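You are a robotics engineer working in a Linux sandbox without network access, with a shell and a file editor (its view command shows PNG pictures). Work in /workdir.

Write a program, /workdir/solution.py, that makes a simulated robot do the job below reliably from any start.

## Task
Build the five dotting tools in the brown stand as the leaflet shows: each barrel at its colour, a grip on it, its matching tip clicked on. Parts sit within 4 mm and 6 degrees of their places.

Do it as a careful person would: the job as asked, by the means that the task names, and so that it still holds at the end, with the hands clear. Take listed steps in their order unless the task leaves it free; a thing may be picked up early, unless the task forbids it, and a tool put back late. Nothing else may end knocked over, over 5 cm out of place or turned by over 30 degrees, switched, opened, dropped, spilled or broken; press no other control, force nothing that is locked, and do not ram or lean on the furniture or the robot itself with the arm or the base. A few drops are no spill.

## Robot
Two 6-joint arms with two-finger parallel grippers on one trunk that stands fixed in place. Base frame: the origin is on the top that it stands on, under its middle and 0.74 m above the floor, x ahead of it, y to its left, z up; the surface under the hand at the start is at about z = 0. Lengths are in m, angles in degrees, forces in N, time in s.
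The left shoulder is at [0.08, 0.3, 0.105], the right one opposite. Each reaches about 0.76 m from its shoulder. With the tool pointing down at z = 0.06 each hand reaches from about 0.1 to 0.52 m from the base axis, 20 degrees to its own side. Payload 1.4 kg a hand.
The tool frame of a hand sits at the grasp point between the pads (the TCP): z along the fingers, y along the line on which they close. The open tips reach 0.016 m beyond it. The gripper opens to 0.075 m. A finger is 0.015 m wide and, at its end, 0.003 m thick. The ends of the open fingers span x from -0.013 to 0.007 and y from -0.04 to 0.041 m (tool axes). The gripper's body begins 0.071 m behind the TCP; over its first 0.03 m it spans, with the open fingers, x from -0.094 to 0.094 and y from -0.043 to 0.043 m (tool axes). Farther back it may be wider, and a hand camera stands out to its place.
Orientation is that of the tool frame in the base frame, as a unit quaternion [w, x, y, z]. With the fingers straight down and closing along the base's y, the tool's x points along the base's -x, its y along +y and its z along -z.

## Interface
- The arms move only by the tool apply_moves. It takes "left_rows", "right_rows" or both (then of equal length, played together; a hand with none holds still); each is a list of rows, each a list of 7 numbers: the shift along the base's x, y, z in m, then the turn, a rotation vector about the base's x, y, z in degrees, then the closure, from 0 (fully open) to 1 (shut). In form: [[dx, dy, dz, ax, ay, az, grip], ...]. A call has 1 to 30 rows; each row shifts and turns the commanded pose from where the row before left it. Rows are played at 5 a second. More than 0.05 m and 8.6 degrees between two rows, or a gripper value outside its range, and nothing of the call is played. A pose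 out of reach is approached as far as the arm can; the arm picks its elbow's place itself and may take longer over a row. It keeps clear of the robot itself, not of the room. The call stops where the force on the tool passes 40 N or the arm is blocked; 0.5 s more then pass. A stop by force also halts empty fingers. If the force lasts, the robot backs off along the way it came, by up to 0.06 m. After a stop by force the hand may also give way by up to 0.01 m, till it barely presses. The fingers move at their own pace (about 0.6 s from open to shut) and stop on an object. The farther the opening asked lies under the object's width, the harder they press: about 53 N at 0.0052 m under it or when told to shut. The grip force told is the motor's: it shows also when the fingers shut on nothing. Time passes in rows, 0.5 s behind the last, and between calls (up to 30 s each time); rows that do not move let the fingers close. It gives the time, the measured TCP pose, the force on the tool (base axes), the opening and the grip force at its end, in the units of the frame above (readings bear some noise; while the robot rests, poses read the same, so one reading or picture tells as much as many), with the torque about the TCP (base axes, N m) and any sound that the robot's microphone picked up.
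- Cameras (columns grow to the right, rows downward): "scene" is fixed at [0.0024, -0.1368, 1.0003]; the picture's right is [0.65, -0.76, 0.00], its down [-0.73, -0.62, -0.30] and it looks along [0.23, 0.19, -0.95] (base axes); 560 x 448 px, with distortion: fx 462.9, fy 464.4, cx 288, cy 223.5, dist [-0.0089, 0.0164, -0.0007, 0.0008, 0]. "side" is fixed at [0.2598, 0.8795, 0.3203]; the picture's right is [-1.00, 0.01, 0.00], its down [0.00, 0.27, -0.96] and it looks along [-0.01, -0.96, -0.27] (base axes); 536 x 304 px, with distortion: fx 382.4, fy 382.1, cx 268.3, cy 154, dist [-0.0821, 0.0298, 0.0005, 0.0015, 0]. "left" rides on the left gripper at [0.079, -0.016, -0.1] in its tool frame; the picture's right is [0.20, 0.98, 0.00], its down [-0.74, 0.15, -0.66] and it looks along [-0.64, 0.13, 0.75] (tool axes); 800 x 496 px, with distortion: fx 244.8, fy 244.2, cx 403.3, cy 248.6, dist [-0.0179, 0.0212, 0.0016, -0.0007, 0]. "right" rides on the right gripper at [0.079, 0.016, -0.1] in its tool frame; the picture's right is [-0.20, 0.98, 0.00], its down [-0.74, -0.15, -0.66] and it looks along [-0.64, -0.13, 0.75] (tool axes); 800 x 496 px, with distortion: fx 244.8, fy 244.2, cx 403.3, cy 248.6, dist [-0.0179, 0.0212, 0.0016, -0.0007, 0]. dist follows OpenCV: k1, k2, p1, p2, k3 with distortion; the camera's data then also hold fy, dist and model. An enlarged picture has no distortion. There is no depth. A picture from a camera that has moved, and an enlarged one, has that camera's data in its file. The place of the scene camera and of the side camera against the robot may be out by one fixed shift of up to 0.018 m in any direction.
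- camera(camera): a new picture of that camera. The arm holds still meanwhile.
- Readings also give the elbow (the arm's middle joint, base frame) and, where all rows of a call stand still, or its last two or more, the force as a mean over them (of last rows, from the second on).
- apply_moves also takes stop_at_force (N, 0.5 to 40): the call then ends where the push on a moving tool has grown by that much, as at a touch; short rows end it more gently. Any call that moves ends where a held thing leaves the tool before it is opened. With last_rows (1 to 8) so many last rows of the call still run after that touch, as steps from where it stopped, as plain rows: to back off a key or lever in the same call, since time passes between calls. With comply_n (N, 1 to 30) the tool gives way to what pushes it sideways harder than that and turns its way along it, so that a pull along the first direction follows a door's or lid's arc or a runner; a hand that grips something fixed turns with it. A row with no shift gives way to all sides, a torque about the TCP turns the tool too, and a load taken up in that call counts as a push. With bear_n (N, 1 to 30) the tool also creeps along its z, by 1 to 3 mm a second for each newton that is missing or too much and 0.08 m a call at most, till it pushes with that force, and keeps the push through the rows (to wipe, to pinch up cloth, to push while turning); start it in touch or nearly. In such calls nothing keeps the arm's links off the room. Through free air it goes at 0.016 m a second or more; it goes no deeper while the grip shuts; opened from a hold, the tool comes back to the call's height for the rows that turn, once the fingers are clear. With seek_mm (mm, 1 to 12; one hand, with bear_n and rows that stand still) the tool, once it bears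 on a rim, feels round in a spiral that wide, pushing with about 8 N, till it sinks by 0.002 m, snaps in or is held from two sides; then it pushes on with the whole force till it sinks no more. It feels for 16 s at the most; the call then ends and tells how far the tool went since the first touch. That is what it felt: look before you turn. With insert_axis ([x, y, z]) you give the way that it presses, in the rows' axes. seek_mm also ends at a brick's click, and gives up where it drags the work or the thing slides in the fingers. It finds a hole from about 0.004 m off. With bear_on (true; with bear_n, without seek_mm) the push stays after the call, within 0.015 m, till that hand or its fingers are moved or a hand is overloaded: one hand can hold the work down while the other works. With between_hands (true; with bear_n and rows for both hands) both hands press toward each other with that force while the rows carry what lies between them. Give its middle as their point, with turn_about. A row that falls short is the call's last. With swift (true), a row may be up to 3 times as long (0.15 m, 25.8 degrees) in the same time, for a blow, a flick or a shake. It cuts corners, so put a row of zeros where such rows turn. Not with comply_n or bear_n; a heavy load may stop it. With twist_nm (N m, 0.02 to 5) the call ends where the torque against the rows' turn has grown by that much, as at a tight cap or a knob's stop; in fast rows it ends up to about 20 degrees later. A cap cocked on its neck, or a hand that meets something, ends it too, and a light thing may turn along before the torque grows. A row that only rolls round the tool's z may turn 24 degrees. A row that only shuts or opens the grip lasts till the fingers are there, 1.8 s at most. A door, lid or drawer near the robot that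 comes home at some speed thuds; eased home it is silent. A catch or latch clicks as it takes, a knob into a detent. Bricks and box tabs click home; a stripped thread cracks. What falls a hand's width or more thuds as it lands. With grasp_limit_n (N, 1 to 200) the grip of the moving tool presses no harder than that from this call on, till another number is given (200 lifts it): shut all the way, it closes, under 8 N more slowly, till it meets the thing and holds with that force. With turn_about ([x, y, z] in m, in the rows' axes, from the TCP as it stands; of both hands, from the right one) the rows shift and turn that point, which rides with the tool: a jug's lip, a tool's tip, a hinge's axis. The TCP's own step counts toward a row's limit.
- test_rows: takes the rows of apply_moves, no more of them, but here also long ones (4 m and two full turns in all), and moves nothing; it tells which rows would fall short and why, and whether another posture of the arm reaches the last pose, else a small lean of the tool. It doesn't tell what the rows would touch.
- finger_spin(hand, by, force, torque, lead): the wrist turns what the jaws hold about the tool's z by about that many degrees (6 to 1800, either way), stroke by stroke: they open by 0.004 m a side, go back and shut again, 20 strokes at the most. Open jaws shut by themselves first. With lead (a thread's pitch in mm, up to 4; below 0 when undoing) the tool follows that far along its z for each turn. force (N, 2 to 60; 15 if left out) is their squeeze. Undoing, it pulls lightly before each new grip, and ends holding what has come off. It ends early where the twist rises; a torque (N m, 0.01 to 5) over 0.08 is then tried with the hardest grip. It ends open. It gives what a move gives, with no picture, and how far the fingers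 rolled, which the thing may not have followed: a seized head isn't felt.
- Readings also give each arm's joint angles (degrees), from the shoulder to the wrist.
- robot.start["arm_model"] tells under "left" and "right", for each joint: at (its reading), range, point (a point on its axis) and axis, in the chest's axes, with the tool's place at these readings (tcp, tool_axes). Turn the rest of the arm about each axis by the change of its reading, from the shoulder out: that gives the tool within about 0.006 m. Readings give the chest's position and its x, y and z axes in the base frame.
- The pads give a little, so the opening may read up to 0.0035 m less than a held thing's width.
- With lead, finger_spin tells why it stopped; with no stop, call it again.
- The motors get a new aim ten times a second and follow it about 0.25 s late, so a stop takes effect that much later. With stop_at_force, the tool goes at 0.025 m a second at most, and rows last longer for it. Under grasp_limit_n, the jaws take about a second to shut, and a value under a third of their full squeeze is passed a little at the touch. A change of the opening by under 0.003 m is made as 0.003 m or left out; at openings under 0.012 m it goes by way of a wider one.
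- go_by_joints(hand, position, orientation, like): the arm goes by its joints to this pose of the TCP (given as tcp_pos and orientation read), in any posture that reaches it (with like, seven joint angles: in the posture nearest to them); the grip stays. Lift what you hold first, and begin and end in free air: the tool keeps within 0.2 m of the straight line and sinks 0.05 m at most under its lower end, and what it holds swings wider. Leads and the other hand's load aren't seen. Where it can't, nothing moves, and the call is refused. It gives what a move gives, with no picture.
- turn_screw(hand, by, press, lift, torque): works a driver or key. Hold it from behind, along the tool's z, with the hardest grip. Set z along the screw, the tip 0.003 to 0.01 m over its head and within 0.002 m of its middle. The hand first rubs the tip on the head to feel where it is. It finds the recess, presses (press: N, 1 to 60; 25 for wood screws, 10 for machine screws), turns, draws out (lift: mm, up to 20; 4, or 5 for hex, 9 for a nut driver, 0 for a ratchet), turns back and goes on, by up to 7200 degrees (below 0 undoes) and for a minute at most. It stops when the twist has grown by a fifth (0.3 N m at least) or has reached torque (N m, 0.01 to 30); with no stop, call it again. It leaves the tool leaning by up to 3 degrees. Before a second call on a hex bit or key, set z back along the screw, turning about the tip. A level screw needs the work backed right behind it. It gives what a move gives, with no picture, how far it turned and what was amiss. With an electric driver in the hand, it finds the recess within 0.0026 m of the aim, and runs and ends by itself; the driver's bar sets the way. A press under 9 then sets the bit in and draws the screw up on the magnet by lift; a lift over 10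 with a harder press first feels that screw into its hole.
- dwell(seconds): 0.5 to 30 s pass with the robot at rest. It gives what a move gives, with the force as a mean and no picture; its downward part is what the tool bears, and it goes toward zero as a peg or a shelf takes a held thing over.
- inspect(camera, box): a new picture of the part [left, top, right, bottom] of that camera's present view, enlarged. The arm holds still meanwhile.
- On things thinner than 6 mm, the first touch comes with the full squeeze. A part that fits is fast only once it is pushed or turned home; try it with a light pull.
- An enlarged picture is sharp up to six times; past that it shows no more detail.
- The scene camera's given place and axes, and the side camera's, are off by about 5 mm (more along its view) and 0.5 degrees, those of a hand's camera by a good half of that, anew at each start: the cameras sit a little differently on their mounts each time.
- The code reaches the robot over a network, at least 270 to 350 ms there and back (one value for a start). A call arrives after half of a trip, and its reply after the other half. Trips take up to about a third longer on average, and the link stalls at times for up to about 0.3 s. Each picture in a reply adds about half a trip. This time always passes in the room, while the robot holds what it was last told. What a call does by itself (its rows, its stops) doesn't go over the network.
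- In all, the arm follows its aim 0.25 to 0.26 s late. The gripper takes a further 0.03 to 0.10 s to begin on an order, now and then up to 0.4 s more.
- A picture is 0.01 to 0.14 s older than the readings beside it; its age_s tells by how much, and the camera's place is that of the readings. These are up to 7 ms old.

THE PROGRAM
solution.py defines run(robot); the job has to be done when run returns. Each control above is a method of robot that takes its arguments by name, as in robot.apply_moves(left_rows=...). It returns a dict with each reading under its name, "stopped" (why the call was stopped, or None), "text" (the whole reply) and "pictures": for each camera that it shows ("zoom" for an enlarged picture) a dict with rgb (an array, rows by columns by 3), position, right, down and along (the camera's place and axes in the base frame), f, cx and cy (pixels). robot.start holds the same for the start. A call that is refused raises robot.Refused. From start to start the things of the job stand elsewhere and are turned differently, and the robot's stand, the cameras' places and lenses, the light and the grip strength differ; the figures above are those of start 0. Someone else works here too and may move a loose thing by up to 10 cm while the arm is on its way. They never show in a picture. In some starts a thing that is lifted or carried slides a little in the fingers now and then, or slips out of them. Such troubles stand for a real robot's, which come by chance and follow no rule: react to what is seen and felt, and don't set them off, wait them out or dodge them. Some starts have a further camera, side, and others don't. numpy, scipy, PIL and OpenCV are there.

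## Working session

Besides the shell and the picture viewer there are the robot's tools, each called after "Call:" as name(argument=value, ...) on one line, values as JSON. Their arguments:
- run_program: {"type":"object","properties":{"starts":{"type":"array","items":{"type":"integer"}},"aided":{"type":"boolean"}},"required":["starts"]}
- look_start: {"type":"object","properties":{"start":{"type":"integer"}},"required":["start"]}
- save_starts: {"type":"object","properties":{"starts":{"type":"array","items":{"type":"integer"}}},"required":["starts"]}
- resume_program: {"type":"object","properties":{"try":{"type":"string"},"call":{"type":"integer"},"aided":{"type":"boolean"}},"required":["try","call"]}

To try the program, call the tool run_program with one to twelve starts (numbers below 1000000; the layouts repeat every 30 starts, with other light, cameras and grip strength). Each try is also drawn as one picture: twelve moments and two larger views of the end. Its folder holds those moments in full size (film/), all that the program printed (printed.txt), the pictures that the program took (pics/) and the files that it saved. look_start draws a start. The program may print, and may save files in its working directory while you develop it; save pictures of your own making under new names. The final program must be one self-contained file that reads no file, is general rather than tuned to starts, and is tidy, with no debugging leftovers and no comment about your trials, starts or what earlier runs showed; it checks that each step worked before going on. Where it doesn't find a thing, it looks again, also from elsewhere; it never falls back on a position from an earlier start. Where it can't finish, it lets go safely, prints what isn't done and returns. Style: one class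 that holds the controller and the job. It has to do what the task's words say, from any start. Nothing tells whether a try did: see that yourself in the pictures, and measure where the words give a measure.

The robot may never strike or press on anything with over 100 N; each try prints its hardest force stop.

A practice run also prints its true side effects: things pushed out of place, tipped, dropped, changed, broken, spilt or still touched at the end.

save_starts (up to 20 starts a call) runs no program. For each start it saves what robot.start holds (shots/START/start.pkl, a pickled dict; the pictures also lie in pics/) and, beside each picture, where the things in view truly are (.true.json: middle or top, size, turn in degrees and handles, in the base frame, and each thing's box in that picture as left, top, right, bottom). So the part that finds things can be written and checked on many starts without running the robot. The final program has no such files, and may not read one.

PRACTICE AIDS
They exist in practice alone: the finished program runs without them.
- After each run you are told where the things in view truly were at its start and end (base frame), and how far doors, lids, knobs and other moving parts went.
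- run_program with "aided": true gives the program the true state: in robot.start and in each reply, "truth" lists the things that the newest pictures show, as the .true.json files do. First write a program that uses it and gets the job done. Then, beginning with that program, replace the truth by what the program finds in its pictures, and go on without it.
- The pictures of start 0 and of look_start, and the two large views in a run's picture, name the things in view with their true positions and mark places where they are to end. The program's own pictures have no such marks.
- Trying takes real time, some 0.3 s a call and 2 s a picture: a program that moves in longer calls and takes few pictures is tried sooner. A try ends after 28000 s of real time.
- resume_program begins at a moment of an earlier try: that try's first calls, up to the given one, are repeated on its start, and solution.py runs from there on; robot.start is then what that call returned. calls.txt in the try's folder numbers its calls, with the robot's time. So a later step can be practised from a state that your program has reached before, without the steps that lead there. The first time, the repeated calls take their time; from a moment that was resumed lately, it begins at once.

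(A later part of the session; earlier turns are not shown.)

View /workdir/v/a.png

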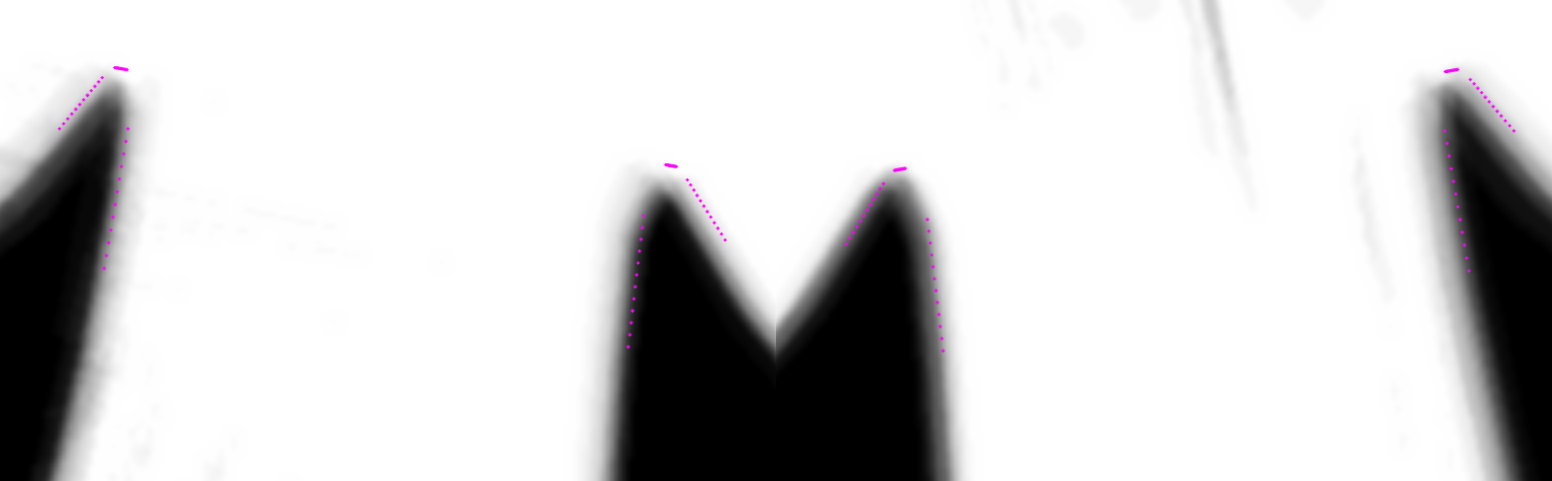

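```bash
cd /workdir && ls -la . src dev runs && cat src/00_head.py
```

```text
.:
total 48
drwxr-xr-x  9 agent agent 4096 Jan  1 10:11 .
drwxr-xr-x 22 root  root  4096 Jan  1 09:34 ..
drwxr-xr-x  2 agent agent 4096 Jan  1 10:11 dev
-rwxr-xr-x  1 agent agent  606 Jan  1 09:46 m.py
drwxr-xr-x  2 agent agent 4096 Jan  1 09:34 pics
drwxr-xr-x  8 agent agent 4096 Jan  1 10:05 runs
drwxr-xr-x 32 agent agent 4096 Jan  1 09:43 shots
-rw-r--r--  1 agent agent 4264 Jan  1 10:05 solution.py
drwxr-xr-x  2 agent agent 4096 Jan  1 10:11 src
drwxr-xr-x  3 agent agent 4096 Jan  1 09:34 start0
drwxr-xr-x  2 agent agent 4096 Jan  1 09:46 v

dev:
total 2892
drwxr-xr-x 2 agent agent    4096 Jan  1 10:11 .
drwxr-xr-x 9 agent agent    4096 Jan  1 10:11 ..
-rw-r--r-- 1 agent agent    3173 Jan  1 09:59 base.py
-rw-r--r-- 1 agent agent 2876755 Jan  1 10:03 cal.pkl
-rw-r--r-- 1 agent agent    5069 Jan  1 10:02 cal.py
-rw-r--r-- 1 agent agent    1852 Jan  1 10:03 cal2.py
-rw-r--r-- 1 agent agent     640 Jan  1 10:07 col.py
-rw-r--r-- 1 agent agent    1283 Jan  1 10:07 col2.py
-rw-r--r-- 1 agent agent    1107 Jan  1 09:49 e1.py
-rw-r--r-- 1 agent agent    1057 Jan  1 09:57 e2.py
-rw-r--r-- 1 agent agent    1349 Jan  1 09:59 e3.py
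-rw-r--r-- 1 agent agent    1091 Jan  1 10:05 e4.py
-rw-r--r-- 1 agent agent     502 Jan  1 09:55 g1.py
-rw-r--r-- 1 agent agent    1145 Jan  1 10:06 g2.py
-rw-r--r-- 1 agent agent     574 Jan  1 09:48 k1.py
-rw-r--r-- 1 agent agent    1715 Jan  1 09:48 kin.py
-rw-r--r-- 1 agent agent    1289 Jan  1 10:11 off.py
-rw-r--r-- 1 agent agent    3782 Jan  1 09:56 pnp.py
-rw-r--r-- 1 agent agent     916 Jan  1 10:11 t1.py
-rw-r--r-- 1 agent agent    1511 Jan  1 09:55 vis.py

runs:
total 32
drwxr-xr-x 8 agent agent 4096 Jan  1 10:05 .
drwxr-xr-x 9 agent agent 4096 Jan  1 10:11 ..
drwxr-xr-x 4 agent agent 4096 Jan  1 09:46 003_start0
drwxr-xr-x 4 agent agent 4096 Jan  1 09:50 004_start0
drwxr-xr-x 4 agent agent 4096 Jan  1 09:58 005_start0
drwxr-xr-x 4 agent agent 4096 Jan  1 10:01 006_start0
drwxr-xr-x 4 agent agent 4096 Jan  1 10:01 006_start3
drwxr-xr-x 4 agent agent 4096 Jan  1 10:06 007_start0

src:
total 44
drwxr-xr-x 2 agent agent  4096 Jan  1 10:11 .
drwxr-xr-x 9 agent agent  4096 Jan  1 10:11 ..
-rw-r--r-- 1 agent agent 13931 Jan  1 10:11 00_head.py
-rw-r--r-- 1 agent agent  6259 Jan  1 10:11 10_arm.py
-rw-r--r-- 1 agent agent  9751 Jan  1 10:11 20_vision.py
"""Builds the five dotting tools in the brown stand: the barrels, then the grips, then the tips.

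Each arm is first calibrated against the stand. Parts are located by fitting their outlines to the
hand cameras' pictures, and each one is lined up with its seat in the pictures of both hands before
it is pushed home. Poses are 4x4 matrices in the base frame; a part's origin is the middle of the end
that points down in the finished tool, and its z is its axis.
"""
from types import SimpleNamespace as Record

import cv2
import numpy as np
from scipy.linalg import block_diag
from scipy.sparse.csgraph import dijkstra
from scipy.spatial.transform import Rotation

MM = 0.001
DEG = np.pi / 180
AHEAD, LEFT, UP = np.eye(3)
POINTING_DOWN = np.diag([-1.0, 1.0, -1.0])
OTHER = {"left": "right", "right": "left"}
SIDE = {"left": 1, "right": -1}

# Colours as log(red / green) and log(blue / green), less those of the wooden board.
COLOURS = {"red": (0.58, 0.14), "yellow": (0.05, -0.58), "green": (-0.58, -0.16),
           "blue": (-0.45, 0.53), "purple": (0.14, 0.66)}
GREY = np.array([-0.13, 0.24])
BACKGROUNDS = [(0.0, 0.0), (0.14, -0.1), GREY]

# Parts as (height, radius) along their axes; bores as (height, radius) of each open end.
PROFILES = {
    "barrel": MM * np.array([(0, 4.7), (0.8, 5.5), (74, 5.5), (74.01, 4.25), (111.3, 4.25), (112, 3.55)]),
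    "grip": MM * np.array([(0, 6.4), (0.6, 6.9), (29.4, 6.9), (30, 6.4)]),
    "tip": MM * np.array([(0, 6.6), (0.4, 7), (11, 7), (26, 2.8)]),
}
BORES = {"barrel": [], "grip": [(0, 4.9 * MM), (30 * MM, 4.9 * MM)], "tip": [(0, 4.8 * MM)]}
PIN_LENGTH, PIN_RADIUS = 14 * MM, 2 * MM

# The stand's origin is the top of its middle hole; its y runs along the row.
STAND_TOP, BOARD_TOP = 49 * MM, 9 * MM
HOLE_SPACING, HOLE_DEPTH = 46 * MM, 30 * MM
HOLE_RADIUS, CHAMFER_RADIUS, CHAMFER_DEPTH = 5.78 * MM, 6.78 * MM, 1.26 * MM
DOT_OFFSET, DOT_RADIUS = MM * np.array([-28, 0, 0.2]), 7.92 * MM
STAND_FAR_EDGE = 32.1 * MM
STAND_BOX = MM * np.array([(-46, -120, -40), (34, 120, 0)])
BOARD_BOXES = MM * np.array([[(-116, -400, -60), (184, 400, -40)],
                             [(-46, 160, -40), (-36, 370, -25)], [(6, 160, -40), (16, 370, -25)]])
LEAFLET_FOOT, LEAFLET_LEAN = 185 * MM, 15 * DEG
POST_RADIUS = 45 * MM

# A finger in the tool frame: its flat side at FINGER_FLAT, and by z its sloping side and thickness.
FINGER_FLAT, FINGER_END = 7 * MM, 16 * MM
FINGER_Z = MM * np.array([-71, -52, -40, -10, 16])
FINGER_SLOPE = MM * np.array([-95, -95, -55, -24, 1])
FINGER_THICKNESS = MM * np.array([30, 28, 21.5, 7.4, 3])
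FULL_OPENING = 75 * MM
SIGHT_STEPS = MM * np.r_[1:20:2, 20:60:4, 60:200:7]

# What is expected of an arm's errors: joint offsets, joint scales, sag per N m, the camera's mounting.
JOINT_ERRORS = 18
ERROR_MEANS = np.r_[np.zeros(12), DEG * np.array([0, 0.07, 0.05, 0.4, 1.2, 1.2]), np.zeros(6)]
ERROR_SIZES = np.r_[DEG * np.array([0.6, 0.8, 1, 1.5, 1.5, 2.5]), np.full(6, 0.008),
                    DEG * np.array([0.01, 0.03, 0.08, 0.2, 0.6, 0.6]), np.full(3, 2.5 * MM), np.full(3, 0.35 * DEG)]


def among(thing, things):
    return any(thing is other for other in things)


def unit(v):
    return v / np.maximum(np.linalg.norm(v, axis=-1, keepdims=True), 1e-12)


def turn(vector):
    """The rotation matrices of rotation vectors."""
    vector = np.asarray(vector, float)
    return Rotation.from_rotvec(vector.reshape(-1, 3)).as_matrix().reshape(vector.shape + (3,))


def turn_vector(matrix):
    return Rotation.from_matrix(matrix).as_rotvec()


def pose(rotation, position):
    rotation, position = np.asarray(rotation), np.asarray(position)
    result = np.zeros(np.broadcast_shapes(rotation.shape[:-2], position.shape[:-1]) + (4, 4))
    result[..., :3, :3], result[..., :3, 3], result[..., 3, 3] = rotation, position, 1
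    return result


def pose_along(axis, position):
    """A pose whose z is the axis."""
    x = unit(np.cross(LEFT if abs(axis[1]) < 0.9 else UP, axis))
    return pose(np.column_stack([x, np.cross(axis, x), axis]), position)


def place(frame, points):
    """Points given in a frame, in the frame's parent."""
    return np.asarray(points) @ np.swapaxes(frame[..., :3, :3], -1, -2) + (
        frame[..., None, :3, 3] if frame.ndim > 2 else frame[:3, 3])


def within(frame, points):
    """Points given in a frame's parent, in the frame."""
    return (points - frame[:3, 3]) @ frame[:3, :3]


def shifted(frame, shift):
    return pose(frame[..., :3, :3], frame[..., :3, 3] + shift)


def twisted(frame, twist):
    """A frame shifted by twist[:3] and turned about its origin by twist[3:]."""
    return pose(turn(twist[..., 3:]) @ frame[..., :3, :3], frame[..., :3, 3] + twist[..., :3])


def twist_between(start, end):
    return np.r_[end[:3, 3] - start[:3, 3], turn_vector(end[:3, :3] @ start[:3, :3].T)]


def carry(lever):
    """Restates a twist about one point as a twist about a point this much farther on."""
    result = np.eye(6)
    result[:3, 3:] = np.cross(np.eye(3), lever).T
    return result


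def spread(shift, angle, axes=np.eye(3)):
    """The covariance of a twist from its standard deviations along and about the axes."""
    both = np.kron(np.eye(2), axes)
    return both @ np.diag(np.r_[np.broadcast_to(shift, 3), np.broadcast_to(angle, 3)] ** 2) @ both.T


def heading(azimuth, pitch):
    """Tool axes for fingers that are raised by pitch from straight down toward the azimuth."""
    return turn(np.multiply.outer(azimuth, UP)) @ turn(np.multiply.outer(pitch, -LEFT)) @ POINTING_DOWN


def grid(*axes):
    return [a.ravel() for a in np.meshgrid(*axes, indexing="ij")]


def circle(count):
    angle = np.linspace(0, 2 * np.pi, count, endpoint=False)
    return np.column_stack([np.cos(angle), np.sin(angle), np.zeros(count)])


def outside_distance(excess):
    """The signed distance to a solid from the amounts by which a point passes each of its limits."""
    return np.linalg.norm(np.maximum(excess, 0), axis=-1) + np.minimum(excess.max(-1), 0)


def box_distance(points, box):
    return outside_distance(np.maximum(box[0] - points, points - box[1]))


def part_distance(points, part):
    local = within(part.pose, points)
    height, radius = local[..., 2], np.hypot(local[..., 0], local[..., 1])
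    profile = PROFILES[part.kind]
    length = profile[-1, 0] + (PIN_LENGTH if part.kind == "tip" else 0)
    surface = np.interp(height, *profile.T, right=PIN_RADIUS if part.kind == "tip" else None)
    return outside_distance(np.stack([radius - surface, np.maximum(-height, height - length)], -1))


def hand_distance(points, opening):
    """The distance from points in the tool frame to the fingers and the gripper's body."""
    x, y, z = points[..., 0], np.abs(points[..., 1]) - opening / 2, points[..., 2]
    fingers = np.stack([np.maximum(x - FINGER_FLAT, 0.7 * (np.interp(z, FINGER_Z, FINGER_SLOPE) - x)),
                        np.maximum(-y, y - np.interp(z, FINGER_Z, FINGER_THICKNESS)),
                        np.maximum(z - FINGER_END, FINGER_Z[0] - z)], -1)
    body = MM * np.array([(-95, -45, -200), (8, 45, -68)])
    return np.minimum(outside_distance(fingers), box_distance(points, body))


def hand_spheres(opening, camera):
    """Spheres (x, y, z, radius) in the tool frame that stand for the hand."""
    spheres = []
    for z, count in ((14.5, 2), (10, 2), (4, 3), (-4, 3), (-14, 3), (-26, 3), (-40, 3), (-58, 4)):
        radius = np.interp(z * MM, FINGER_Z, FINGER_THICKNESS) / 2
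        slope = np.interp(z * MM, FINGER_Z, FINGER_SLOPE)
        for x in np.linspace(FINGER_FLAT - radius, slope + radius, count):
            spheres += [(x, side * (opening / 2 + radius), z * MM, radius) for side in (-1, 1)]
    spheres += [(-90 * MM, side * (opening / 2 + y * MM), -57 * MM, 6 * MM) for side in (-1, 1) for y in (6, 22)]
    spheres += [(x * MM, y * MM, -78 * MM, 18 * MM) for x in (-9, -44, -79) for y in (-29, 0, 29)]
    spheres += [(-44 * MM, 0, z * MM, 32 * MM) for z in (-115, -150, -185)]
    spheres += [(x * MM, camera[1], -118 * MM, 9 * MM) for x in (10, 32, 54)]
    return np.array(spheres + [(*(camera + MM * np.array([5, 0, -6])), 18 * MM)])


def part_outline(part, eye):
    """The edges that a part shows to an eye, as (points, tangents, outward directions, look inside)."""
    eye = within(part.pose, eye)
    profile = PROFILES[part.kind]
    closed = np.vstack([(0, 0), profile, (profile[-1, 0], 0)])
    normals = unit(np.diff(closed, axis=0) * (1, -1))
    ring = circle(40)
    facing = [(ring @ eye - r) * n_r + (eye[2] - h) * n_h for (h, r), (n_r, n_h) in zip(closed, normals)]
    pieces = []
    for k, (h, r) in enumerate(profile):
        rim = ring[(facing[k] > 0) != (facing[k + 1] > 0)]
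        n_r, n_h = normals[k] + normals[k + 1]
        if normals[k + 1, 1] >= normals[k, 1] and (k == 0 or h - profile[k - 1, 0] > 0.1 * MM):
            pieces.append((r * rim + h * UP, np.cross(UP, rim), n_r * rim + n_h * UP))
    for (h0, r0), (h1, r1), (n_r, n_h) in zip(profile, profile[1:], normals[1:]):
        cosine = (r0 * n_r - (eye[2] - h0) * n_h) / max(n_r * np.hypot(*eye[:2]), 1e-9)
        if h1 - h0 > 2 * MM and abs(cosine) < 1:
            along = np.linspace(0.03, 0.97, int(min((h1 - h0) / MM, 40)))[:, None]
            for angle in np.arctan2(eye[1], eye[0]) + np.arccos(cosine) * np.array([-1, 1]):
                radial = np.array([np.cos(angle), np.sin(angle), 0])
                low, line = r0 * radial + h0 * UP, (r1 - r0) * radial + (h1 - h0) * UP
                pieces.append((low + along * line, 0 * along + line, 0 * along + radial))
    edges = [(*map(np.vstack, zip(*pieces)), part.colour)]
    for h, r in BORES[part.kind]:
        if unit(eye - h * UP)[2] * (1 if h else -1) > 0.3:
            edges.append((r * ring + h * UP, np.cross(UP, ring), ring, "dark"))
    return edges


def stand_outline(stand, eye):
    """The colour dots, the dark parts of the holes and the stand's far edge."""
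    eye = within(stand.pose, eye)
    ring = circle(28)
    edges = []
    for colour, hole in stand.holes.items():
        edges.append((hole + DOT_OFFSET + DOT_RADIUS * ring, np.cross(UP, ring), ring, colour))
        drift = (eye - hole) * (1, 1, 0) * CHAMFER_DEPTH / eye[2]
        low = ring[np.linalg.norm(HOLE_RADIUS * ring + drift, axis=1) < CHAMFER_RADIUS - 0.1 * MM]
        high = ring[np.linalg.norm(CHAMFER_RADIUS * ring - drift, axis=1) < HOLE_RADIUS - 0.1 * MM]
        both = np.vstack([low, high])
        points = hole + np.vstack([HOLE_RADIUS * low - CHAMFER_DEPTH * UP, CHAMFER_RADIUS * high])
        edges.append((points, np.cross(UP, both), both, "dark"))
    if eye[2] < STAND_FAR_EDGE - eye[0]:
        along = np.linspace(-0.11, 0.11, 50)[:, None]
        edges.append((STAND_FAR_EDGE * AHEAD + along * LEFT, 0 * along + LEFT, 0 * along + AHEAD, "dark"))
    return edges


def finger_outline(fingers, eye):
    """The ends of the open fingers, as the hand's own camera sees them."""
    along = np.linspace(0, 1, 12)[:, None]
    edges = []
    for side in (-1, 1):
        pieces = []
        for start, end, outward in (((7, 0.7, 16), (7, 2.3, 16), (1, 0, 1)),
                                    ((7, 3.3, 13), (7, 5.5, 0), (0, 1, 0)),
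                                    ((-1, 0, 14), (-14.5, 0, 0), (0, -1, 0))):
            start, end, outward = MM * np.array([start, end, outward]) * (1, side, 1)
            start, end = start + side * fingers.opening / 2 * LEFT, end + side * fingers.opening / 2 * LEFT
            pieces.append((start + along * (end - start), 0 * along + end - start, 0 * along + outward))
        edges.append((*map(np.vstack, zip(*pieces)), "dark"))
    return edges


OUTLINES = {"stand": stand_outline, "fingers": finger_outline, **dict.fromkeys(PROFILES, part_outline)}


def chroma(rgb):
    light = np.log(rgb + 8)
    return light[..., [0, 2]] - light[..., [1]]


def project(view, points):
    local = within(view.pose, points)
    return local[..., :2] / np.maximum(local[..., 2:], MM) * view.focal + view.centre


def sight(view, pixels):
    """The directions in which a view's pixels look."""
    flat = (np.asarray(pixels, float) - view.centre) / view.focal
    return np.concatenate([flat, np.ones_like(flat[..., :1])], -1) @ view.pose[:3, :3].T


def on_level(view, pixels, height):
    rays = sight(view, pixels)
    return view.pose[:3, 3] + rays * (height - view.pose[2, 3]) / np.minimum(rays[..., 2:], -1e-3)


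def sample(image, pixels):
    return cv2.remap(image, pixels.astype(np.float32), None, cv2.INTER_LINEAR, borderMode=cv2.BORDER_REPLICATE)


def membership(view, colour):
    """How surely each pixel has the colour, from 0 to 1."""
    if colour not in view.members:
        def distance(point):
            return cv2.magnitude(*cv2.split(view.chroma - np.float32(point)))
        rivals = BACKGROUNDS + [point for name, point in COLOURS.items() if name != colour]
        lead = np.minimum.reduce([distance(point) for point in rivals]) - distance(COLOURS[colour])
        view.members[colour] = np.clip(0.5 + lead / 0.3, 0, 1)
    return view.members[colour]


def edge_strength(view, look, pixels, normals, gap):
    """From 0 to 1, how well the picture shows an edge here with the given look on its inner side."""
    image = membership(view, look) if look in COLOURS else view.light
    step = sample(image, pixels + gap * normals) - sample(image, pixels - gap * normals)
    if look in COLOURS:
        return np.clip(-step / 0.7, 0, 1)
    if look == "dark":
        return np.clip(step.mean(-1) / 0.25, 0, 1)
    return np.clip((np.linalg.norm(step, axis=-1) + 2 * step.std(-1) - 0.04) / 0.16, 0, 1)


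def blobs(mask, least):
    """The pixels (column, row) of each patch of a mask that has at least so many."""
    count, labels, stats, _ = cv2.connectedComponentsWithStats(mask.astype(np.uint8))
    return [np.argwhere(labels == k)[:, ::-1] for k in range(1, count) if stats[k, cv2.CC_STAT_AREA] >= least]
```

```bash
cd /workdir && cat src/10_arm.py src/20_vision.py
```

```text
class DottingToolBuilder:
    """The robot's controller and the job."""

    def __init__(self, robot):
        self.robot = robot
        self.readings = dict(robot.start)
        self.arms = {hand: self.describe_arm(hand) for hand in SIDE}
        self.post = np.array(robot.start["pictures"]["scene"]["position"])
        self.stand = None
        self.board = None
        self.parts = []
        self.sightings = []
        self.random = np.random.default_rng(0)

    # ----- The arms' geometry -----

    def describe_arm(self, hand):
        model, picture = self.readings["arm_model"][hand], self.readings["pictures"][hand]
        moving = [k for k, (low, high) in enumerate(model["range"]) if high > low]
        chest = np.array(self.readings["chest position"])
        points, axes = np.array(model["point"])[moving] + chest, unit(np.array(model["axis"])[moving])
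        tool = pose(Rotation.from_matrix(np.transpose(model["tool_axes"])).as_matrix(), model["tcp"] + chest)
        wrist = points[5] + axes[5] * ((points[4] - points[5]) @ axes[5])
        in_plane = [np.hypot(*(p - points[0])[:2]) + 1j * p[2] for p in (*points[1:4], wrist)]
        height, width = picture["rgb"].shape[:2]
        board = cv2.blur(picture["rgb"][:height // 3, width // 3:3 * width // 4].astype(np.float32), (3, 3))
        mount = np.linalg.inv(self.read_pose(hand)) @ self.read_camera(picture)
        return Record(moving=moving, points=points, axes=axes, tool=tool, wrist=within(tool, wrist),
                      at=np.array(model["at"])[moving] * DEG, limits=np.array(model["range"])[moving] * DEG,
                      shoulder=in_plane[0], links=np.diff(in_plane), read_mount=mount, mount=mount,
                      focal=picture["f"], centre=np.array([picture["cx"], picture["cy"]]),
                      size=np.array([width, height]), wood=np.median(chroma(board), axis=(0, 1)),
                      errors=ERROR_MEANS.copy(), error_spread=np.diag(ERROR_SIZES ** 2),
                      closure=0.0, held=None, in_hand=None)

    @staticmethod
    def read_camera(picture):
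        axes = np.column_stack([picture["right"], picture["down"], picture["along"]])
        return pose(Rotation.from_matrix(axes).as_matrix(), picture["position"])

    def read_pose(self, hand):
        w, x, y, z = self.readings[hand + "_orientation"]
        return pose(Rotation.from_quat([x, y, z, w]).as_matrix(), self.readings[hand + "_tcp_pos"])

    def joints(self, hand):
        return np.array(self.readings[hand + "_joint angles"])[self.arms[hand].moving] * DEG

    def opening(self, hand):
        return self.readings[hand + "_opening"]

    def forward(self, hand, joints):
        """The tool's pose as it would be read, and a point on and the direction of each joint's axis."""
        arm = self.arms[hand]
        joints = np.atleast_2d(joints)
        frame = np.tile(np.eye(4), (len(joints), 1, 1))
        points, axes = [], []
        for point, axis, change in zip(arm.points, arm.axes, (joints - arm.at).T):
            points.append(frame[:, :3, :3] @ point + frame[:, :3, 3])
            axes.append(frame[:, :3, :3] @ axis)
            rotation = turn(np.outer(change, axis))
            frame = frame @ pose(rotation, point - rotation @ point)
        return frame @ arm.tool, np.stack(points, 1), np.stack(axes, 1)

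    def inverse(self, hand, poses):
        """The joint angles at which these poses are read, and how far they are inside their limits."""
        arm = self.arms[hand]
        poses = np.concatenate([arm.tool[None], np.reshape(poses, (-1, 4, 4))])
        wrist = poses[:, :3, :3] @ arm.wrist + poses[:, :3, 3] - arm.points[0] * (1, 1, 0)
        swing = np.arctan2(wrist[:, 1], wrist[:, 0])
        rest = turn(np.outer(-swing, UP)) @ poses[:, :3, :3] @ POINTING_DOWN
        pitch = np.arctan2(rest[:, 0, 2], rest[:, 2, 2])
        yaw, roll = -np.arcsin(np.clip(rest[:, 1, 2], -1, 1)), np.arctan2(rest[:, 1, 0], rest[:, 1, 1])
        upper, fore, last = arm.links
        span = (np.hypot(wrist[:, 0], wrist[:, 1]) + 1j * wrist[:, 2] - arm.shoulder
                - last * np.exp(-1j * (pitch - pitch[0])))
        cosine = (abs(span) ** 2 - abs(upper) ** 2 - abs(fore) ** 2) / (2 * abs(upper) * abs(fore))
        elbow = np.arccos(np.clip(cosine, -1, 1))
        elbow -= elbow[0]
        shoulder = np.angle((upper + fore * np.exp(-1j * elbow)) / span)
        angles = np.column_stack([swing, shoulder, elbow, pitch - shoulder - elbow, yaw, roll])
        senses = np.sign(arm.axes[range(6), [2, 1, 1, 1, 0, 2]])
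        joints = (arm.at + senses * (angles - angles[0]))[1:]
        margin = np.minimum(joints - arm.limits[:, 0], arm.limits[:, 1] - joints).min(1)
        return joints, np.where(abs(cosine[1:]) < 0.97, margin, -1)

    def error_terms(self, hand, joints):
        """How each unknown error twists the tool: the joints' offsets, scales and sag under gravity."""
        tools, points, axes = self.forward(hand, joints)
        motion = np.concatenate([np.cross(axes, tools[:, None, :3, 3] - points), axes], -1)
        hand_middle = place(tools, [(-0.044, 0, -0.1)])[:, 0]
        torque = np.zeros(points.shape[:2])
        for mass, where, carried_by in ((1.1, points[:, 2], 2), (0.9, points[:, 3], 3),
                                        (0.6, points[:, 4], 4), (0.7, hand_middle, 6)):
            moment = np.cross(where[:, None] - points, -9.8 * mass * UP)
            torque[:, :carried_by] += (moment * axes).sum(-1)[:, :carried_by]
        factors = (np.ones_like(torque), np.atleast_2d(joints) - self.arms[hand].at, torque)
        return np.concatenate([motion * f[..., None] for f in factors], 1).transpose(0, 2, 1)

    def error(self, hand, joints):
        return self.error_terms(hand, joints) @ self.arms[hand].errors[:JOINT_ERRORS]

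    def tool_pose(self, hand):
        """Where the tool truly is, as well as the calibration knows."""
        return twisted(self.read_pose(hand), self.error(hand, self.joints(hand))[0])

    def reach(self, hand, poses):
        """The joint angles and their margins for true poses."""
        poses = np.reshape(poses, (-1, 4, 4))
        return self.inverse(hand, twisted(poses, -self.error(hand, self.inverse(hand, poses)[0])))

    # ----- Pictures -----

    def camera_terms(self, hand, read_camera, joints):
        """How each unknown error of an arm twists its camera."""
        tool = read_camera @ np.linalg.inv(self.arms[hand].read_mount)
        return np.hstack([carry(read_camera[:3, 3] - tool[:3, 3]) @ self.error_terms(hand, joints)[0],
                          np.kron(np.eye(2), tool[:3, :3])])

    def make_view(self, hand, picture):
        arm = self.arms[hand]
        read = self.read_camera(picture)
        terms = self.camera_terms(hand, read, self.joints(hand))
        play = carry(read[:3, 3] - arm.points[0])[:, 5] * 0.12 * DEG
        noise = spread(0.4 * MM, 0.15 * DEG) + np.outer(play, play)
        rgb = cv2.GaussianBlur(picture["rgb"].astype(np.float32), (0, 0), 0.8)
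        return Record(hand=hand, read=read, terms=terms, noise=noise, pose=twisted(read, terms @ arm.errors),
                      spread=terms @ arm.error_spread @ terms.T + noise, focal=picture["f"],
                      centre=np.array([picture["cx"], picture["cy"]]), size=np.array(rgb.shape[1::-1]),
                      rgb=rgb, light=np.log(rgb + 8), chroma=chroma(rgb) - np.float32(arm.wood), members={})

    def photograph(self, hand, points, border):
        """An enlarged picture of the points and so much around them."""
        arm = self.arms[hand]
        wide = Record(pose=self.tool_pose(hand) @ arm.mount, focal=arm.focal, centre=arm.centre)
        points = np.reshape(points, (-1, 3))
        pixels = project(wide, points)
        border = border * arm.focal / np.linalg.norm(points - wide.pose[:3, 3], axis=1, keepdims=True)
        low, high = (np.clip(end, 0, arm.size) for end in ((pixels - border).min(0), (pixels + border).max(0)))
        half = np.clip(((high - low) / arm.size).max(), 1 / 6, 1) * arm.size / 2
        middle = np.clip((low + high) / 2, half, arm.size - half)
        reply = self.robot.inspect(camera=hand, box=np.r_[middle - half, middle + half].round().astype(int).tolist())
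        return self.make_view(hand, reply["pictures"]["zoom"])

    def seen_tool(self, view):
        """The pose of the tool that goes with a view of its own camera."""
        return view.pose @ np.linalg.inv(self.arms[view.hand].mount)

    def sight_clearance(self, eye, points, hands, skip=()):
        """By how much the lines from an eye to the points miss the parts, the stand and the hands."""
        offset = eye[..., None, :] - points
        length = np.linalg.norm(offset, axis=-1, keepdims=True)
        steps = np.minimum(SIGHT_STEPS, 0.9 * length)
        samples = points[..., None, :] + (offset / length)[..., None, :] * steps[..., None]
        distances = [hand_distance(within(tool, samples), opening) for tool, opening in hands]
        distances += [part_distance(samples, part) for part in self.standing_about(skip)]
        if self.stand and not among(self.stand, skip):
            distances.append(box_distance(within(self.stand.pose, samples), STAND_BOX) + MM)
        return np.min(distances + [np.ones(samples.shape[:-1])], axis=(0, -1))

    def standing_about(self, skip=()):
        """The parts that no hand holds."""
        skip = [*skip, *(arm.held for arm in self.arms.values())]
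        return [part for part in self.parts if not among(part, skip)]

    def edges(self, view, body, mask=True):
        """The body's edges in the picture, without those that something hides."""
        eye = view.pose[:3, 3]
        hands = [(self.tool_pose(hand), self.opening(hand)) for hand in self.arms] if mask else []
        for hand, arm in self.arms.items():
            if mask and body is arm.held:
                hands[list(self.arms).index(hand)] = (body.pose @ np.linalg.inv(arm.in_hand), self.opening(hand))
        found = []
        for points, tangents, outward, look in OUTLINES[body.kind](body, eye):
            points, axes = place(body.pose, points), body.pose[:3, :3]
            across = np.cross(tangents @ axes.T, points - eye)
            across *= np.sign((across * (outward @ axes.T)).sum(1, keepdims=True))
            normals, pixels = unit(across @ view.pose[:3, :2]), project(view, points)
            shown = ((pixels > 3) & (pixels < view.size - 4)).all(1)
            if mask and body.kind != "fingers" and shown.any():
                shown[shown] = self.sight_clearance(eye, points[shown], hands, [body, *body.mates]) > 0.6 * MM
            if shown.sum() >= 4:
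                scale = view.focal / np.median(within(view.pose, points)[:, 2])
                found.append(Record(points=points[shown], pixels=pixels[shown], normals=normals[shown],
                                    look=look, scale=scale))
        return found

    @staticmethod
    def best_shift(view, edges, reach):
        """The shift within reach that lays the edges best on the picture, and their strengths there."""
        gap = max(1.5, 0.5 * MM * edges[0].scale, reach * edges[0].scale / 18)
        steps = np.arange(0, reach * edges[0].scale + gap / 2, gap)
        shifts = np.column_stack(grid(*[np.r_[-steps[:0:-1], steps]] * 2))
        strengths = np.hstack([edge_strength(view, e.look, e.pixels + shifts[:, None], e.normals, 1.2 * gap)
                               for e in edges])
        best = np.argmax(strengths.mean(1) - 0.03 * np.linalg.norm(shifts, axis=1) / (reach * edges[0].scale))
        return shifts[best], strengths[best]

    @staticmethod
    def find_edge(view, edge, reach):
        """How many pixels outward from each point of the edge the picture shows it, and how clearly."""
        gap = max(1.5, reach / 6)
        offsets = np.linspace(-reach, reach, 33)
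        pixels = edge.pixels[:, None] + offsets[:, None] * edge.normals[:, None]
        normals = edge.normals[:, None]
        strength = edge_strength(view, edge.look, pixels, normals, 1.4 * gap)
        slope = np.linalg.norm(sample(view.rgb, pixels + gap / 2 * normals)
                               - sample(view.rgb, pixels - gap / 2 * normals), axis=-1)
        score = strength * np.sqrt(slope) * np.exp(-0.5 * (offsets / reach) ** 2)
        peak = score.argmax(1)
        rows = np.arange(len(peak))
        weights = np.maximum(slope - 0.6 * slope[rows, peak, None], 0) + 1e-9
        weights *= np.abs(offsets - offsets[peak, None]) <= gap
        return weights @ offsets / weights.sum(1), strength[rows, peak]

    def fit(self, views, bodies, spreads, reach):
        """Moves the views and the bodies, within their spreads, till the outlines lie on the pictures.

        Returns the share of each body's outline (columns) that each picture (rows) bears out.
        """
        things = [*views, *bodies]
        priors = [thing.pose for thing in things]
        stiffness = block_diag(*(np.linalg.inv(s) for s in [view.spread for view in views] + spreads))
        support = np.zeros((len(views), len(bodies)))
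        for search in (None, None, 1.6 * MM, 1.6 * MM, 0.8 * MM, 0.8 * MM, 0.4 * MM, 0.3 * MM):
            rows, misses, trusts, sizes = [], [], [], []
            for v, view in enumerate(views):
                for b, body in enumerate(bodies):
                    edges = self.edges(view, body)
                    borne_out = []
                    for k, edge in enumerate(edges):
                        if search:
                            pixels = max(2.5, search * edge.scale)
                            miss, trust = self.find_edge(view, edge, pixels)
                        else:
                            if body.kind == "stand" and edge.look == "dark":
                                continue
                            if body.kind == "stand" or k == 0:
                                shift, strength = self.best_shift(view, [edge] if body.kind == "stand" else edges, reach)
                            pixels = 3 * MM * edge.scale
                            miss, trust = edge.normals @ shift, np.full(len(edge.pixels), strength.mean() ** 4)
                        local = within(view.pose, edge.points)
                        gradient = np.column_stack([edge.normals, -(edge.normals * local[:, :2]).sum(1) / local[:, 2]])
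                        gradient = (gradient * view.focal / local[:, 2:]) @ view.pose[:3, :3].T
                        row = np.zeros((len(miss), len(things), 6))
                        for index, sense in ((v, -1), (len(views) + b, 1)):
                            lever = edge.points - things[index].pose[:3, 3]
                            row[:, index] = sense * np.hstack([gradient, np.cross(lever, gradient)])
                        rows.append(row.reshape(len(miss), -1))
                        misses.append(miss)
                        trusts.append(trust)
                        sizes.append(np.full(len(miss), pixels / 3))
                        borne_out.append(trust * (np.abs(miss) < max(1.2, 0.22 * MM * edge.scale)))
                    support[v, b] = np.concatenate(borne_out).mean() if borne_out else 0
            if not rows:
                break
            rows, misses, trusts, sizes = map(np.concatenate, (rows, misses, trusts, sizes))
            strayed = np.concatenate([twist_between(prior, thing.pose) for prior, thing in zip(priors, things)])
            step = np.zeros_like(strayed)
            for slack in (3, 2, 1, 1):
                weights = trusts / (1 + ((misses - rows @ step) / (slack * sizes)) ** 2) / (2 * sizes) ** 2
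                step = np.linalg.solve((rows.T * weights) @ rows + stiffness,
                                       (rows.T * weights) @ misses - stiffness @ strayed)
            for thing, twist in zip(things, step.reshape(-1, 6)):
                thing.pose = twisted(thing.pose, twist)
            reach = max(reach / 2, 2 * MM)
        return support
```

```bash
cd /workdir && cat dev/base.py dev/off.py dev/t1.py m.py; cat dev/e4.py; cat dev/cal2.py
```

```text
import numpy as np, json, cv2
from scipy.spatial.transform import Rotation as Rot
np.set_printoptions(precision=4,suppress=True,linewidth=200)
def rv(v): return Rot.from_rotvec(np.asarray(v,float)).as_matrix()
def logm(R): return Rot.from_matrix(R).as_rotvec()
def tool(az,pitch): return rv([0,0,np.radians(az)])@rv([0,-np.radians(pitch),0])@np.diag([-1.,1,-1])
class B:
    def __init__(s,robot):
        s.r=robot; s.st=dict(robot.start); s.grip={'left':0.,'right':0.}; s.n=0
        s.f=open('log.jsonl','w')
        for h in ('left','right'): s.grip[h]=0. if s.st[h+'_opening']>0.07 else 1.
    def call(s,name,**k):
        r=getattr(s.r,name)(**k); s.n+=1
        s.st.update({a:b for a,b in r.items() if a!='pictures'})
        s.f.write(json.dumps({'n':s.n,'call':name,'args':{a:b for a,b in k.items() if 'rows' not in a},'r':{a:b for a,b in s.st.items() if a not in('pictures','arm_model')}},default=lambda x:np.asarray(x).tolist())+'\n'); s.f.flush()
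        return r
    def pose(s,h):
        q=s.st[h+'_orientation']; return np.array(s.st[h+'_tcp_pos']),Rot.from_quat([q[1],q[2],q[3],q[0]]).as_matrix()
    def step(s,h,d,w=(0,0,0),n=None,**k):
        d=np.array(d,float); w=np.array(w,float)
        n=n or max(1,int(np.ceil(max(np.linalg.norm(d)/0.025,np.linalg.norm(w)/6))))
        return s.call('apply_moves',**{h+'_rows':[[*(d/n).tolist(),*(w/n).tolist(),s.grip[h]]]*n},**k)
    def go(s,h,p,R,it=1,**k):
        for i in range(it):
            p0,R0=s.pose(h)
            r=s.step(h,np.array(p)-p0,np.degrees(logm(R@R0.T)),**k)
            p0,R0=s.pose(h)
            print(s.n,h,'err mm',((p0-p)*1000).round(1),'deg',np.degrees(logm(R0@R.T)).round(1),'F',s.st[h+'_wrist_force'],r['stopped'] or '')
        return r
    def setgrip(s,h,g,**k):
        s.grip[h]=g; r=s.step(h,[0,0,0],n=1,**k); print(s.n,'grip',h,s.st[h+'_opening'],s.st[h+'_grip_force']); return r
    def pic(s,c): return s.call('camera',camera=c)['pictures'][c]
    def zoom(s,c,box): return s.call('inspect',camera=c,box=[int(b) for b in box])['pictures']['zoom']
    def campose(s,h):
        sg=1 if h=='left' else -1
        Rc=Rot.from_matrix(np.array([[.2035*sg,.979,0],[-.738,.153*sg,-.657],[-.643,.134*sg,.754]]).T).as_matrix(); p,R=s.pose(h)
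        return p+R@np.array([.079,-.016*sg,-.1]),R@Rc
    def zoomat(s,h,X,half):
        d=s.r.start['pictures'][h]
        p,R=s.campose(h) if h in('left','right') else (d['position'],np.array([d['right'],d['down'],d['along']]).T)
        x=(np.array(X)-p)@R; u=x[:2]/x[2]*d['f']+[d['cx'],d['cy']]; H,W=d['rgb'].shape[:2]
        w=max(W/12,half/x[2]*d['f']*W/H); hh=w*H/W
        u=np.clip(u,[w,hh],[W-w,H-hh])
        return s.zoom(h,[u[0]-w,u[1]-hh,u[0]+w,u[1]+hh])
    def camto(s,h,c,az,pit,it=1):
        sg=1 if h=='left' else -1; R=tool(az,pit)
        return s.go(h,np.array(c)-R@np.array([.079,-.016*sg,-.1]),R,it=it)
    def zoompts(s,h,P,m=12):
        d=s.r.start['pictures'][h]; p,R=s.campose(h); H,W=d['rgb'].shape[:2]
        x=(np.array(P)-p)@R; x=x[x[:,2]>0.02]; u=x[:,:2]/x[:,2:]*d['f']+[d['cx'],d['cy']]
        lo=np.clip(u.min(0)-m,0,[W,H]); hi=np.clip(u.max(0)+m,0,[W,H])
        return s.zoom(h,[*lo,*hi])
import glob,pickle,json,sys,time
exec(''.join(open(f).read() for f in sorted(glob.glob('/workdir/src/[0-8]*.py'))))
np.set_printoptions(precision=2,suppress=True,linewidth=200)
def loadpic(f):
    d=json.load(open(f[:-4]+'.json')); d['rgb']=cv2.imread(f)[:,:,::-1].copy(); return d
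def builder(start):
    return DottingToolBuilder(Record(start=pickle.load(open(f'/workdir/shots/{start}/start.pkl','rb'))))
def zooms(d,b):
    log=[json.loads(l) for l in open(d+'/log.jsonl')]; zs=[l for l in log if l['call']=='inspect']
    for f,l in zip(sorted(glob.glob(d+'/pics/*_zoom.png')),zs):
        b.readings.update(l['r']); yield l['args']['camera'],loadpic(f)
def overlay(b,view,bodies,k=1):
    o=cv2.resize(view.rgb[:,:,::-1].astype('uint8'),None,fx=k,fy=k,interpolation=cv2.INTER_CUBIC)
    for body in bodies:
        for e in b.edges(view,body):
            for p in e.pixels: cv2.circle(o,tuple(((p+.5)*k*8-4).astype(int).tolist()),8,(0,255,255) if e.look!='dark' else (255,0,255),-1,cv2.LINE_AA,3)
    return o
def tile(ims,cols,w=600,out='/workdir/v/a.png'):
    h=int(w*.62); ims=[cv2.resize(i,(w,h),interpolation=cv2.INTER_AREA) for i in ims]; ims+=[np.zeros_like(ims[0])]*(-len(ims)%cols)
    cv2.imwrite(out,np.vstack([np.hstack(ims[i:i+cols]) for i in range(0,len(ims),cols)]))
from off import *
b=builder(0)
rs=np.random.RandomState(0)
for h in SIDE:
    a=b.arms[h]; q=np.radians(rs.uniform([-60,-20,40,-60,20,-110],[60,80,150,80,160,110],(200,6)))
    T=b.forward(h,q)[0]; q2,m=b.inverse(h,T); ok=m>0; print(h,ok.mean(),np.degrees(np.abs(q2-q)[ok]).max(0),np.degrees(np.median(np.abs(q2-q)[ok],0)))
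    print(a.mount*1000,a.wood)
# mean finger picture
ims=[]
for h in SIDE:
    acc=0
    for i in range(30):
        s=pickle.load(open(f'/workdir/shots/{i}/start.pkl','rb')); im=s['pictures'][h]['rgb'].astype('f'); 
        acc=acc+(im.max(2)<0.55*np.median(im[190:230,360:440].max(2)))
    d=dict(s['pictures'][h]); d['rgb']=np.repeat((255-acc/30*255)[...,None],3,2)
    b=builder(29); v=b.make_view(h,d); v.pose=v.read
    F=Record(kind='fingers',pose=v.read@np.linalg.inv(b.arms[h].mount),opening=.075,mates=[])
    ims.append(overlay(b,v,[F],4)[4*180:4*300,4*305:4*499])
tile(ims,2,776)
#!/usr/bin/env python3
"""montage: m.py out cols height files..."""
import sys, cv2, numpy as np, os
out, cols, h = sys.argv[1], int(sys.argv[2]), int(sys.argv[3])
ims=[]
for f in sys.argv[4:]:
    im=cv2.imread(f); im=cv2.resize(im,(int(im.shape[1]*h/im.shape[0]),h),interpolation=cv2.INTER_AREA if h<im.shape[0] else cv2.INTER_CUBIC)
    cv2.putText(im,os.path.basename(f)[:-4],(4,16),0,0.5,(0,0,255),1)
    ims.append(im)
rows=[np.hstack(ims[i:i+cols]) for i in range(0,len(ims),cols)]
W=max(r.shape[1] for r in rows)
cv2.imwrite(out,np.vstack([np.pad(r,((0,0),(0,W-r.shape[1]),(0,0))) for r in rows]))
def run(robot):
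    b=B(robot); out=open('notes.txt','w')
    import builtins,functools
    global print
    print=functools.partial(builtins.print,file=out)
    sc=np.array(robot.start['pictures']['scene']['position'])
    P=np.array([0.42,0.0,0.26]); v=P-sc; v/=np.linalg.norm(v)
    z=np.array([.7,-.7,0]); z-=v*(z@v); z/=np.linalg.norm(z)
    b.go('left',[0.36,0.15,0.22],tool(-30,50))
    b.setgrip('left',0.8)
    for x in (v,np.cross(v,z)):
        R=np.array([x,np.cross(z,x),z]).T
        b.go('left',P,R,it=2)
        b.zoomat('scene',P-0.04*z-0.02*x,0.085); b.zoomat('scene',P-0.12*z-0.03*x,0.2)
    b.go('left',[0.36,0.15,0.22],tool(-30,50))
    b.go('left',[0.36,0.3,0.15],tool(0,10))
    for (p,az,pit) in (([0.16,-0.245,0.02],28,0),([0.2,-0.3,0.02],0,0),([0.17,-0.3,0.02],0,-25),([0.17,-0.3,0.02],90,-25),([0.27,-0.02,0.135],0,75),([0.3,0.28,0.13],40,70)):
        p0,R0=b.pose('right'); R=tool(az,pit)
        r=robot.test_rows(right_rows=[[*(np.array(p)-p0).tolist(),*np.degrees(logm(R@R0.T)).tolist(),0]])
        print(p,az,pit,{k:v for k,v in r.items()})
    out.close()
from kin import *
import pickle
from scipy.optimize import least_squares
np.set_printoptions(precision=2,suppress=True,linewidth=200)
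A=pickle.load(open('cal.pkl','rb'))
def lg(R): return Rot.from_matrix(R).as_rotvec()
for st,AA in ((0,A[:48]),(3,A[48:])):
  S=pickle.load(open(f'/workdir/shots/{st}/start.pkl','rb'))
  for h in ('left','right'):
    arm=Arm(S,h); D=[a for a in AA if a['h']==h and np.median(np.abs(a['res']))<.4]
    rows=[];ys=[]
    for k,a in enumerate(D):
        p,R,P,Ax=arm.fk(a['q'],True); x=a['x']; tcp=a['tcp']
        y=np.r_[x[:3]+(rv(x[3:])-np.eye(3))@(tcp-a['p0']),x[3:]]
        J=np.vstack([np.cross(Ax,tcp-P).T,Ax.T])
        coms=[(1,(P[1]+P[2])/2,1.2),(2,(P[2]+P[3])/2,1.0),(3,P[4],.4),(4,P[5],.4),(5,P[5]+R[:,2]*.05,.7)]
        tau=np.array([sum(m*np.cross(c-P[j],[0,0,-9.8])@Ax[j] for (i,c,m) in coms if i>=j) for j in range(6)])
        M=np.zeros((6,6)); M[:3,:3]=R; M[3:,3:]=R; M[:3,3:]=np.cross(R.T,tcp-a['p0']).T
        bl=np.zeros((6,len(D))); bl[:,k]=J[:,0]
        rows.append(np.hstack([J,M,(J*tau)[:,1:5],np.eye(6)[:,:3],bl])); ys.append(y)
    W=np.tile([1/.0002]*3+[1/np.radians(.05)]*3,len(D)); Am=np.vstack(rows); y=np.concatenate(ys)
    d=np.radians(1)
    for name,sig in (('off+cam',[2*d]*6+[.003]*3+[.4*d]*3+[1e-9]*4+[1e-9]*3),('+flex',[2*d]*6+[.003]*3+[.4*d]*3+[.5*d]*4+[.0003]*3),('+shift',[2*d]*6+[.003]*3+[.4*d]*3+[.5*d]*4+[.005]*3)):
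        sig=np.array(sig+[.12*d]*len(D))
        z=np.linalg.lstsq(np.vstack([Am*W[:,None],np.diag(1/sig)]),np.r_[y*W,0*sig],rcond=None)[0]
        r=(Am@z-y).reshape(-1,6)
        print(st,h,name,len(D),'rms mm',r[:,:3].std(0)*1000,'deg',np.degrees(r[:,3:].std(0)))
        if name!='off+cam': print('    dq',np.degrees(z[:6]),'cam',z[6:9]*1000,np.degrees(z[9:12]),'flex',np.degrees(z[12:16]),'sh',z[16:19]*1000)
    print('    bl',np.degrees(z[19:]))
```

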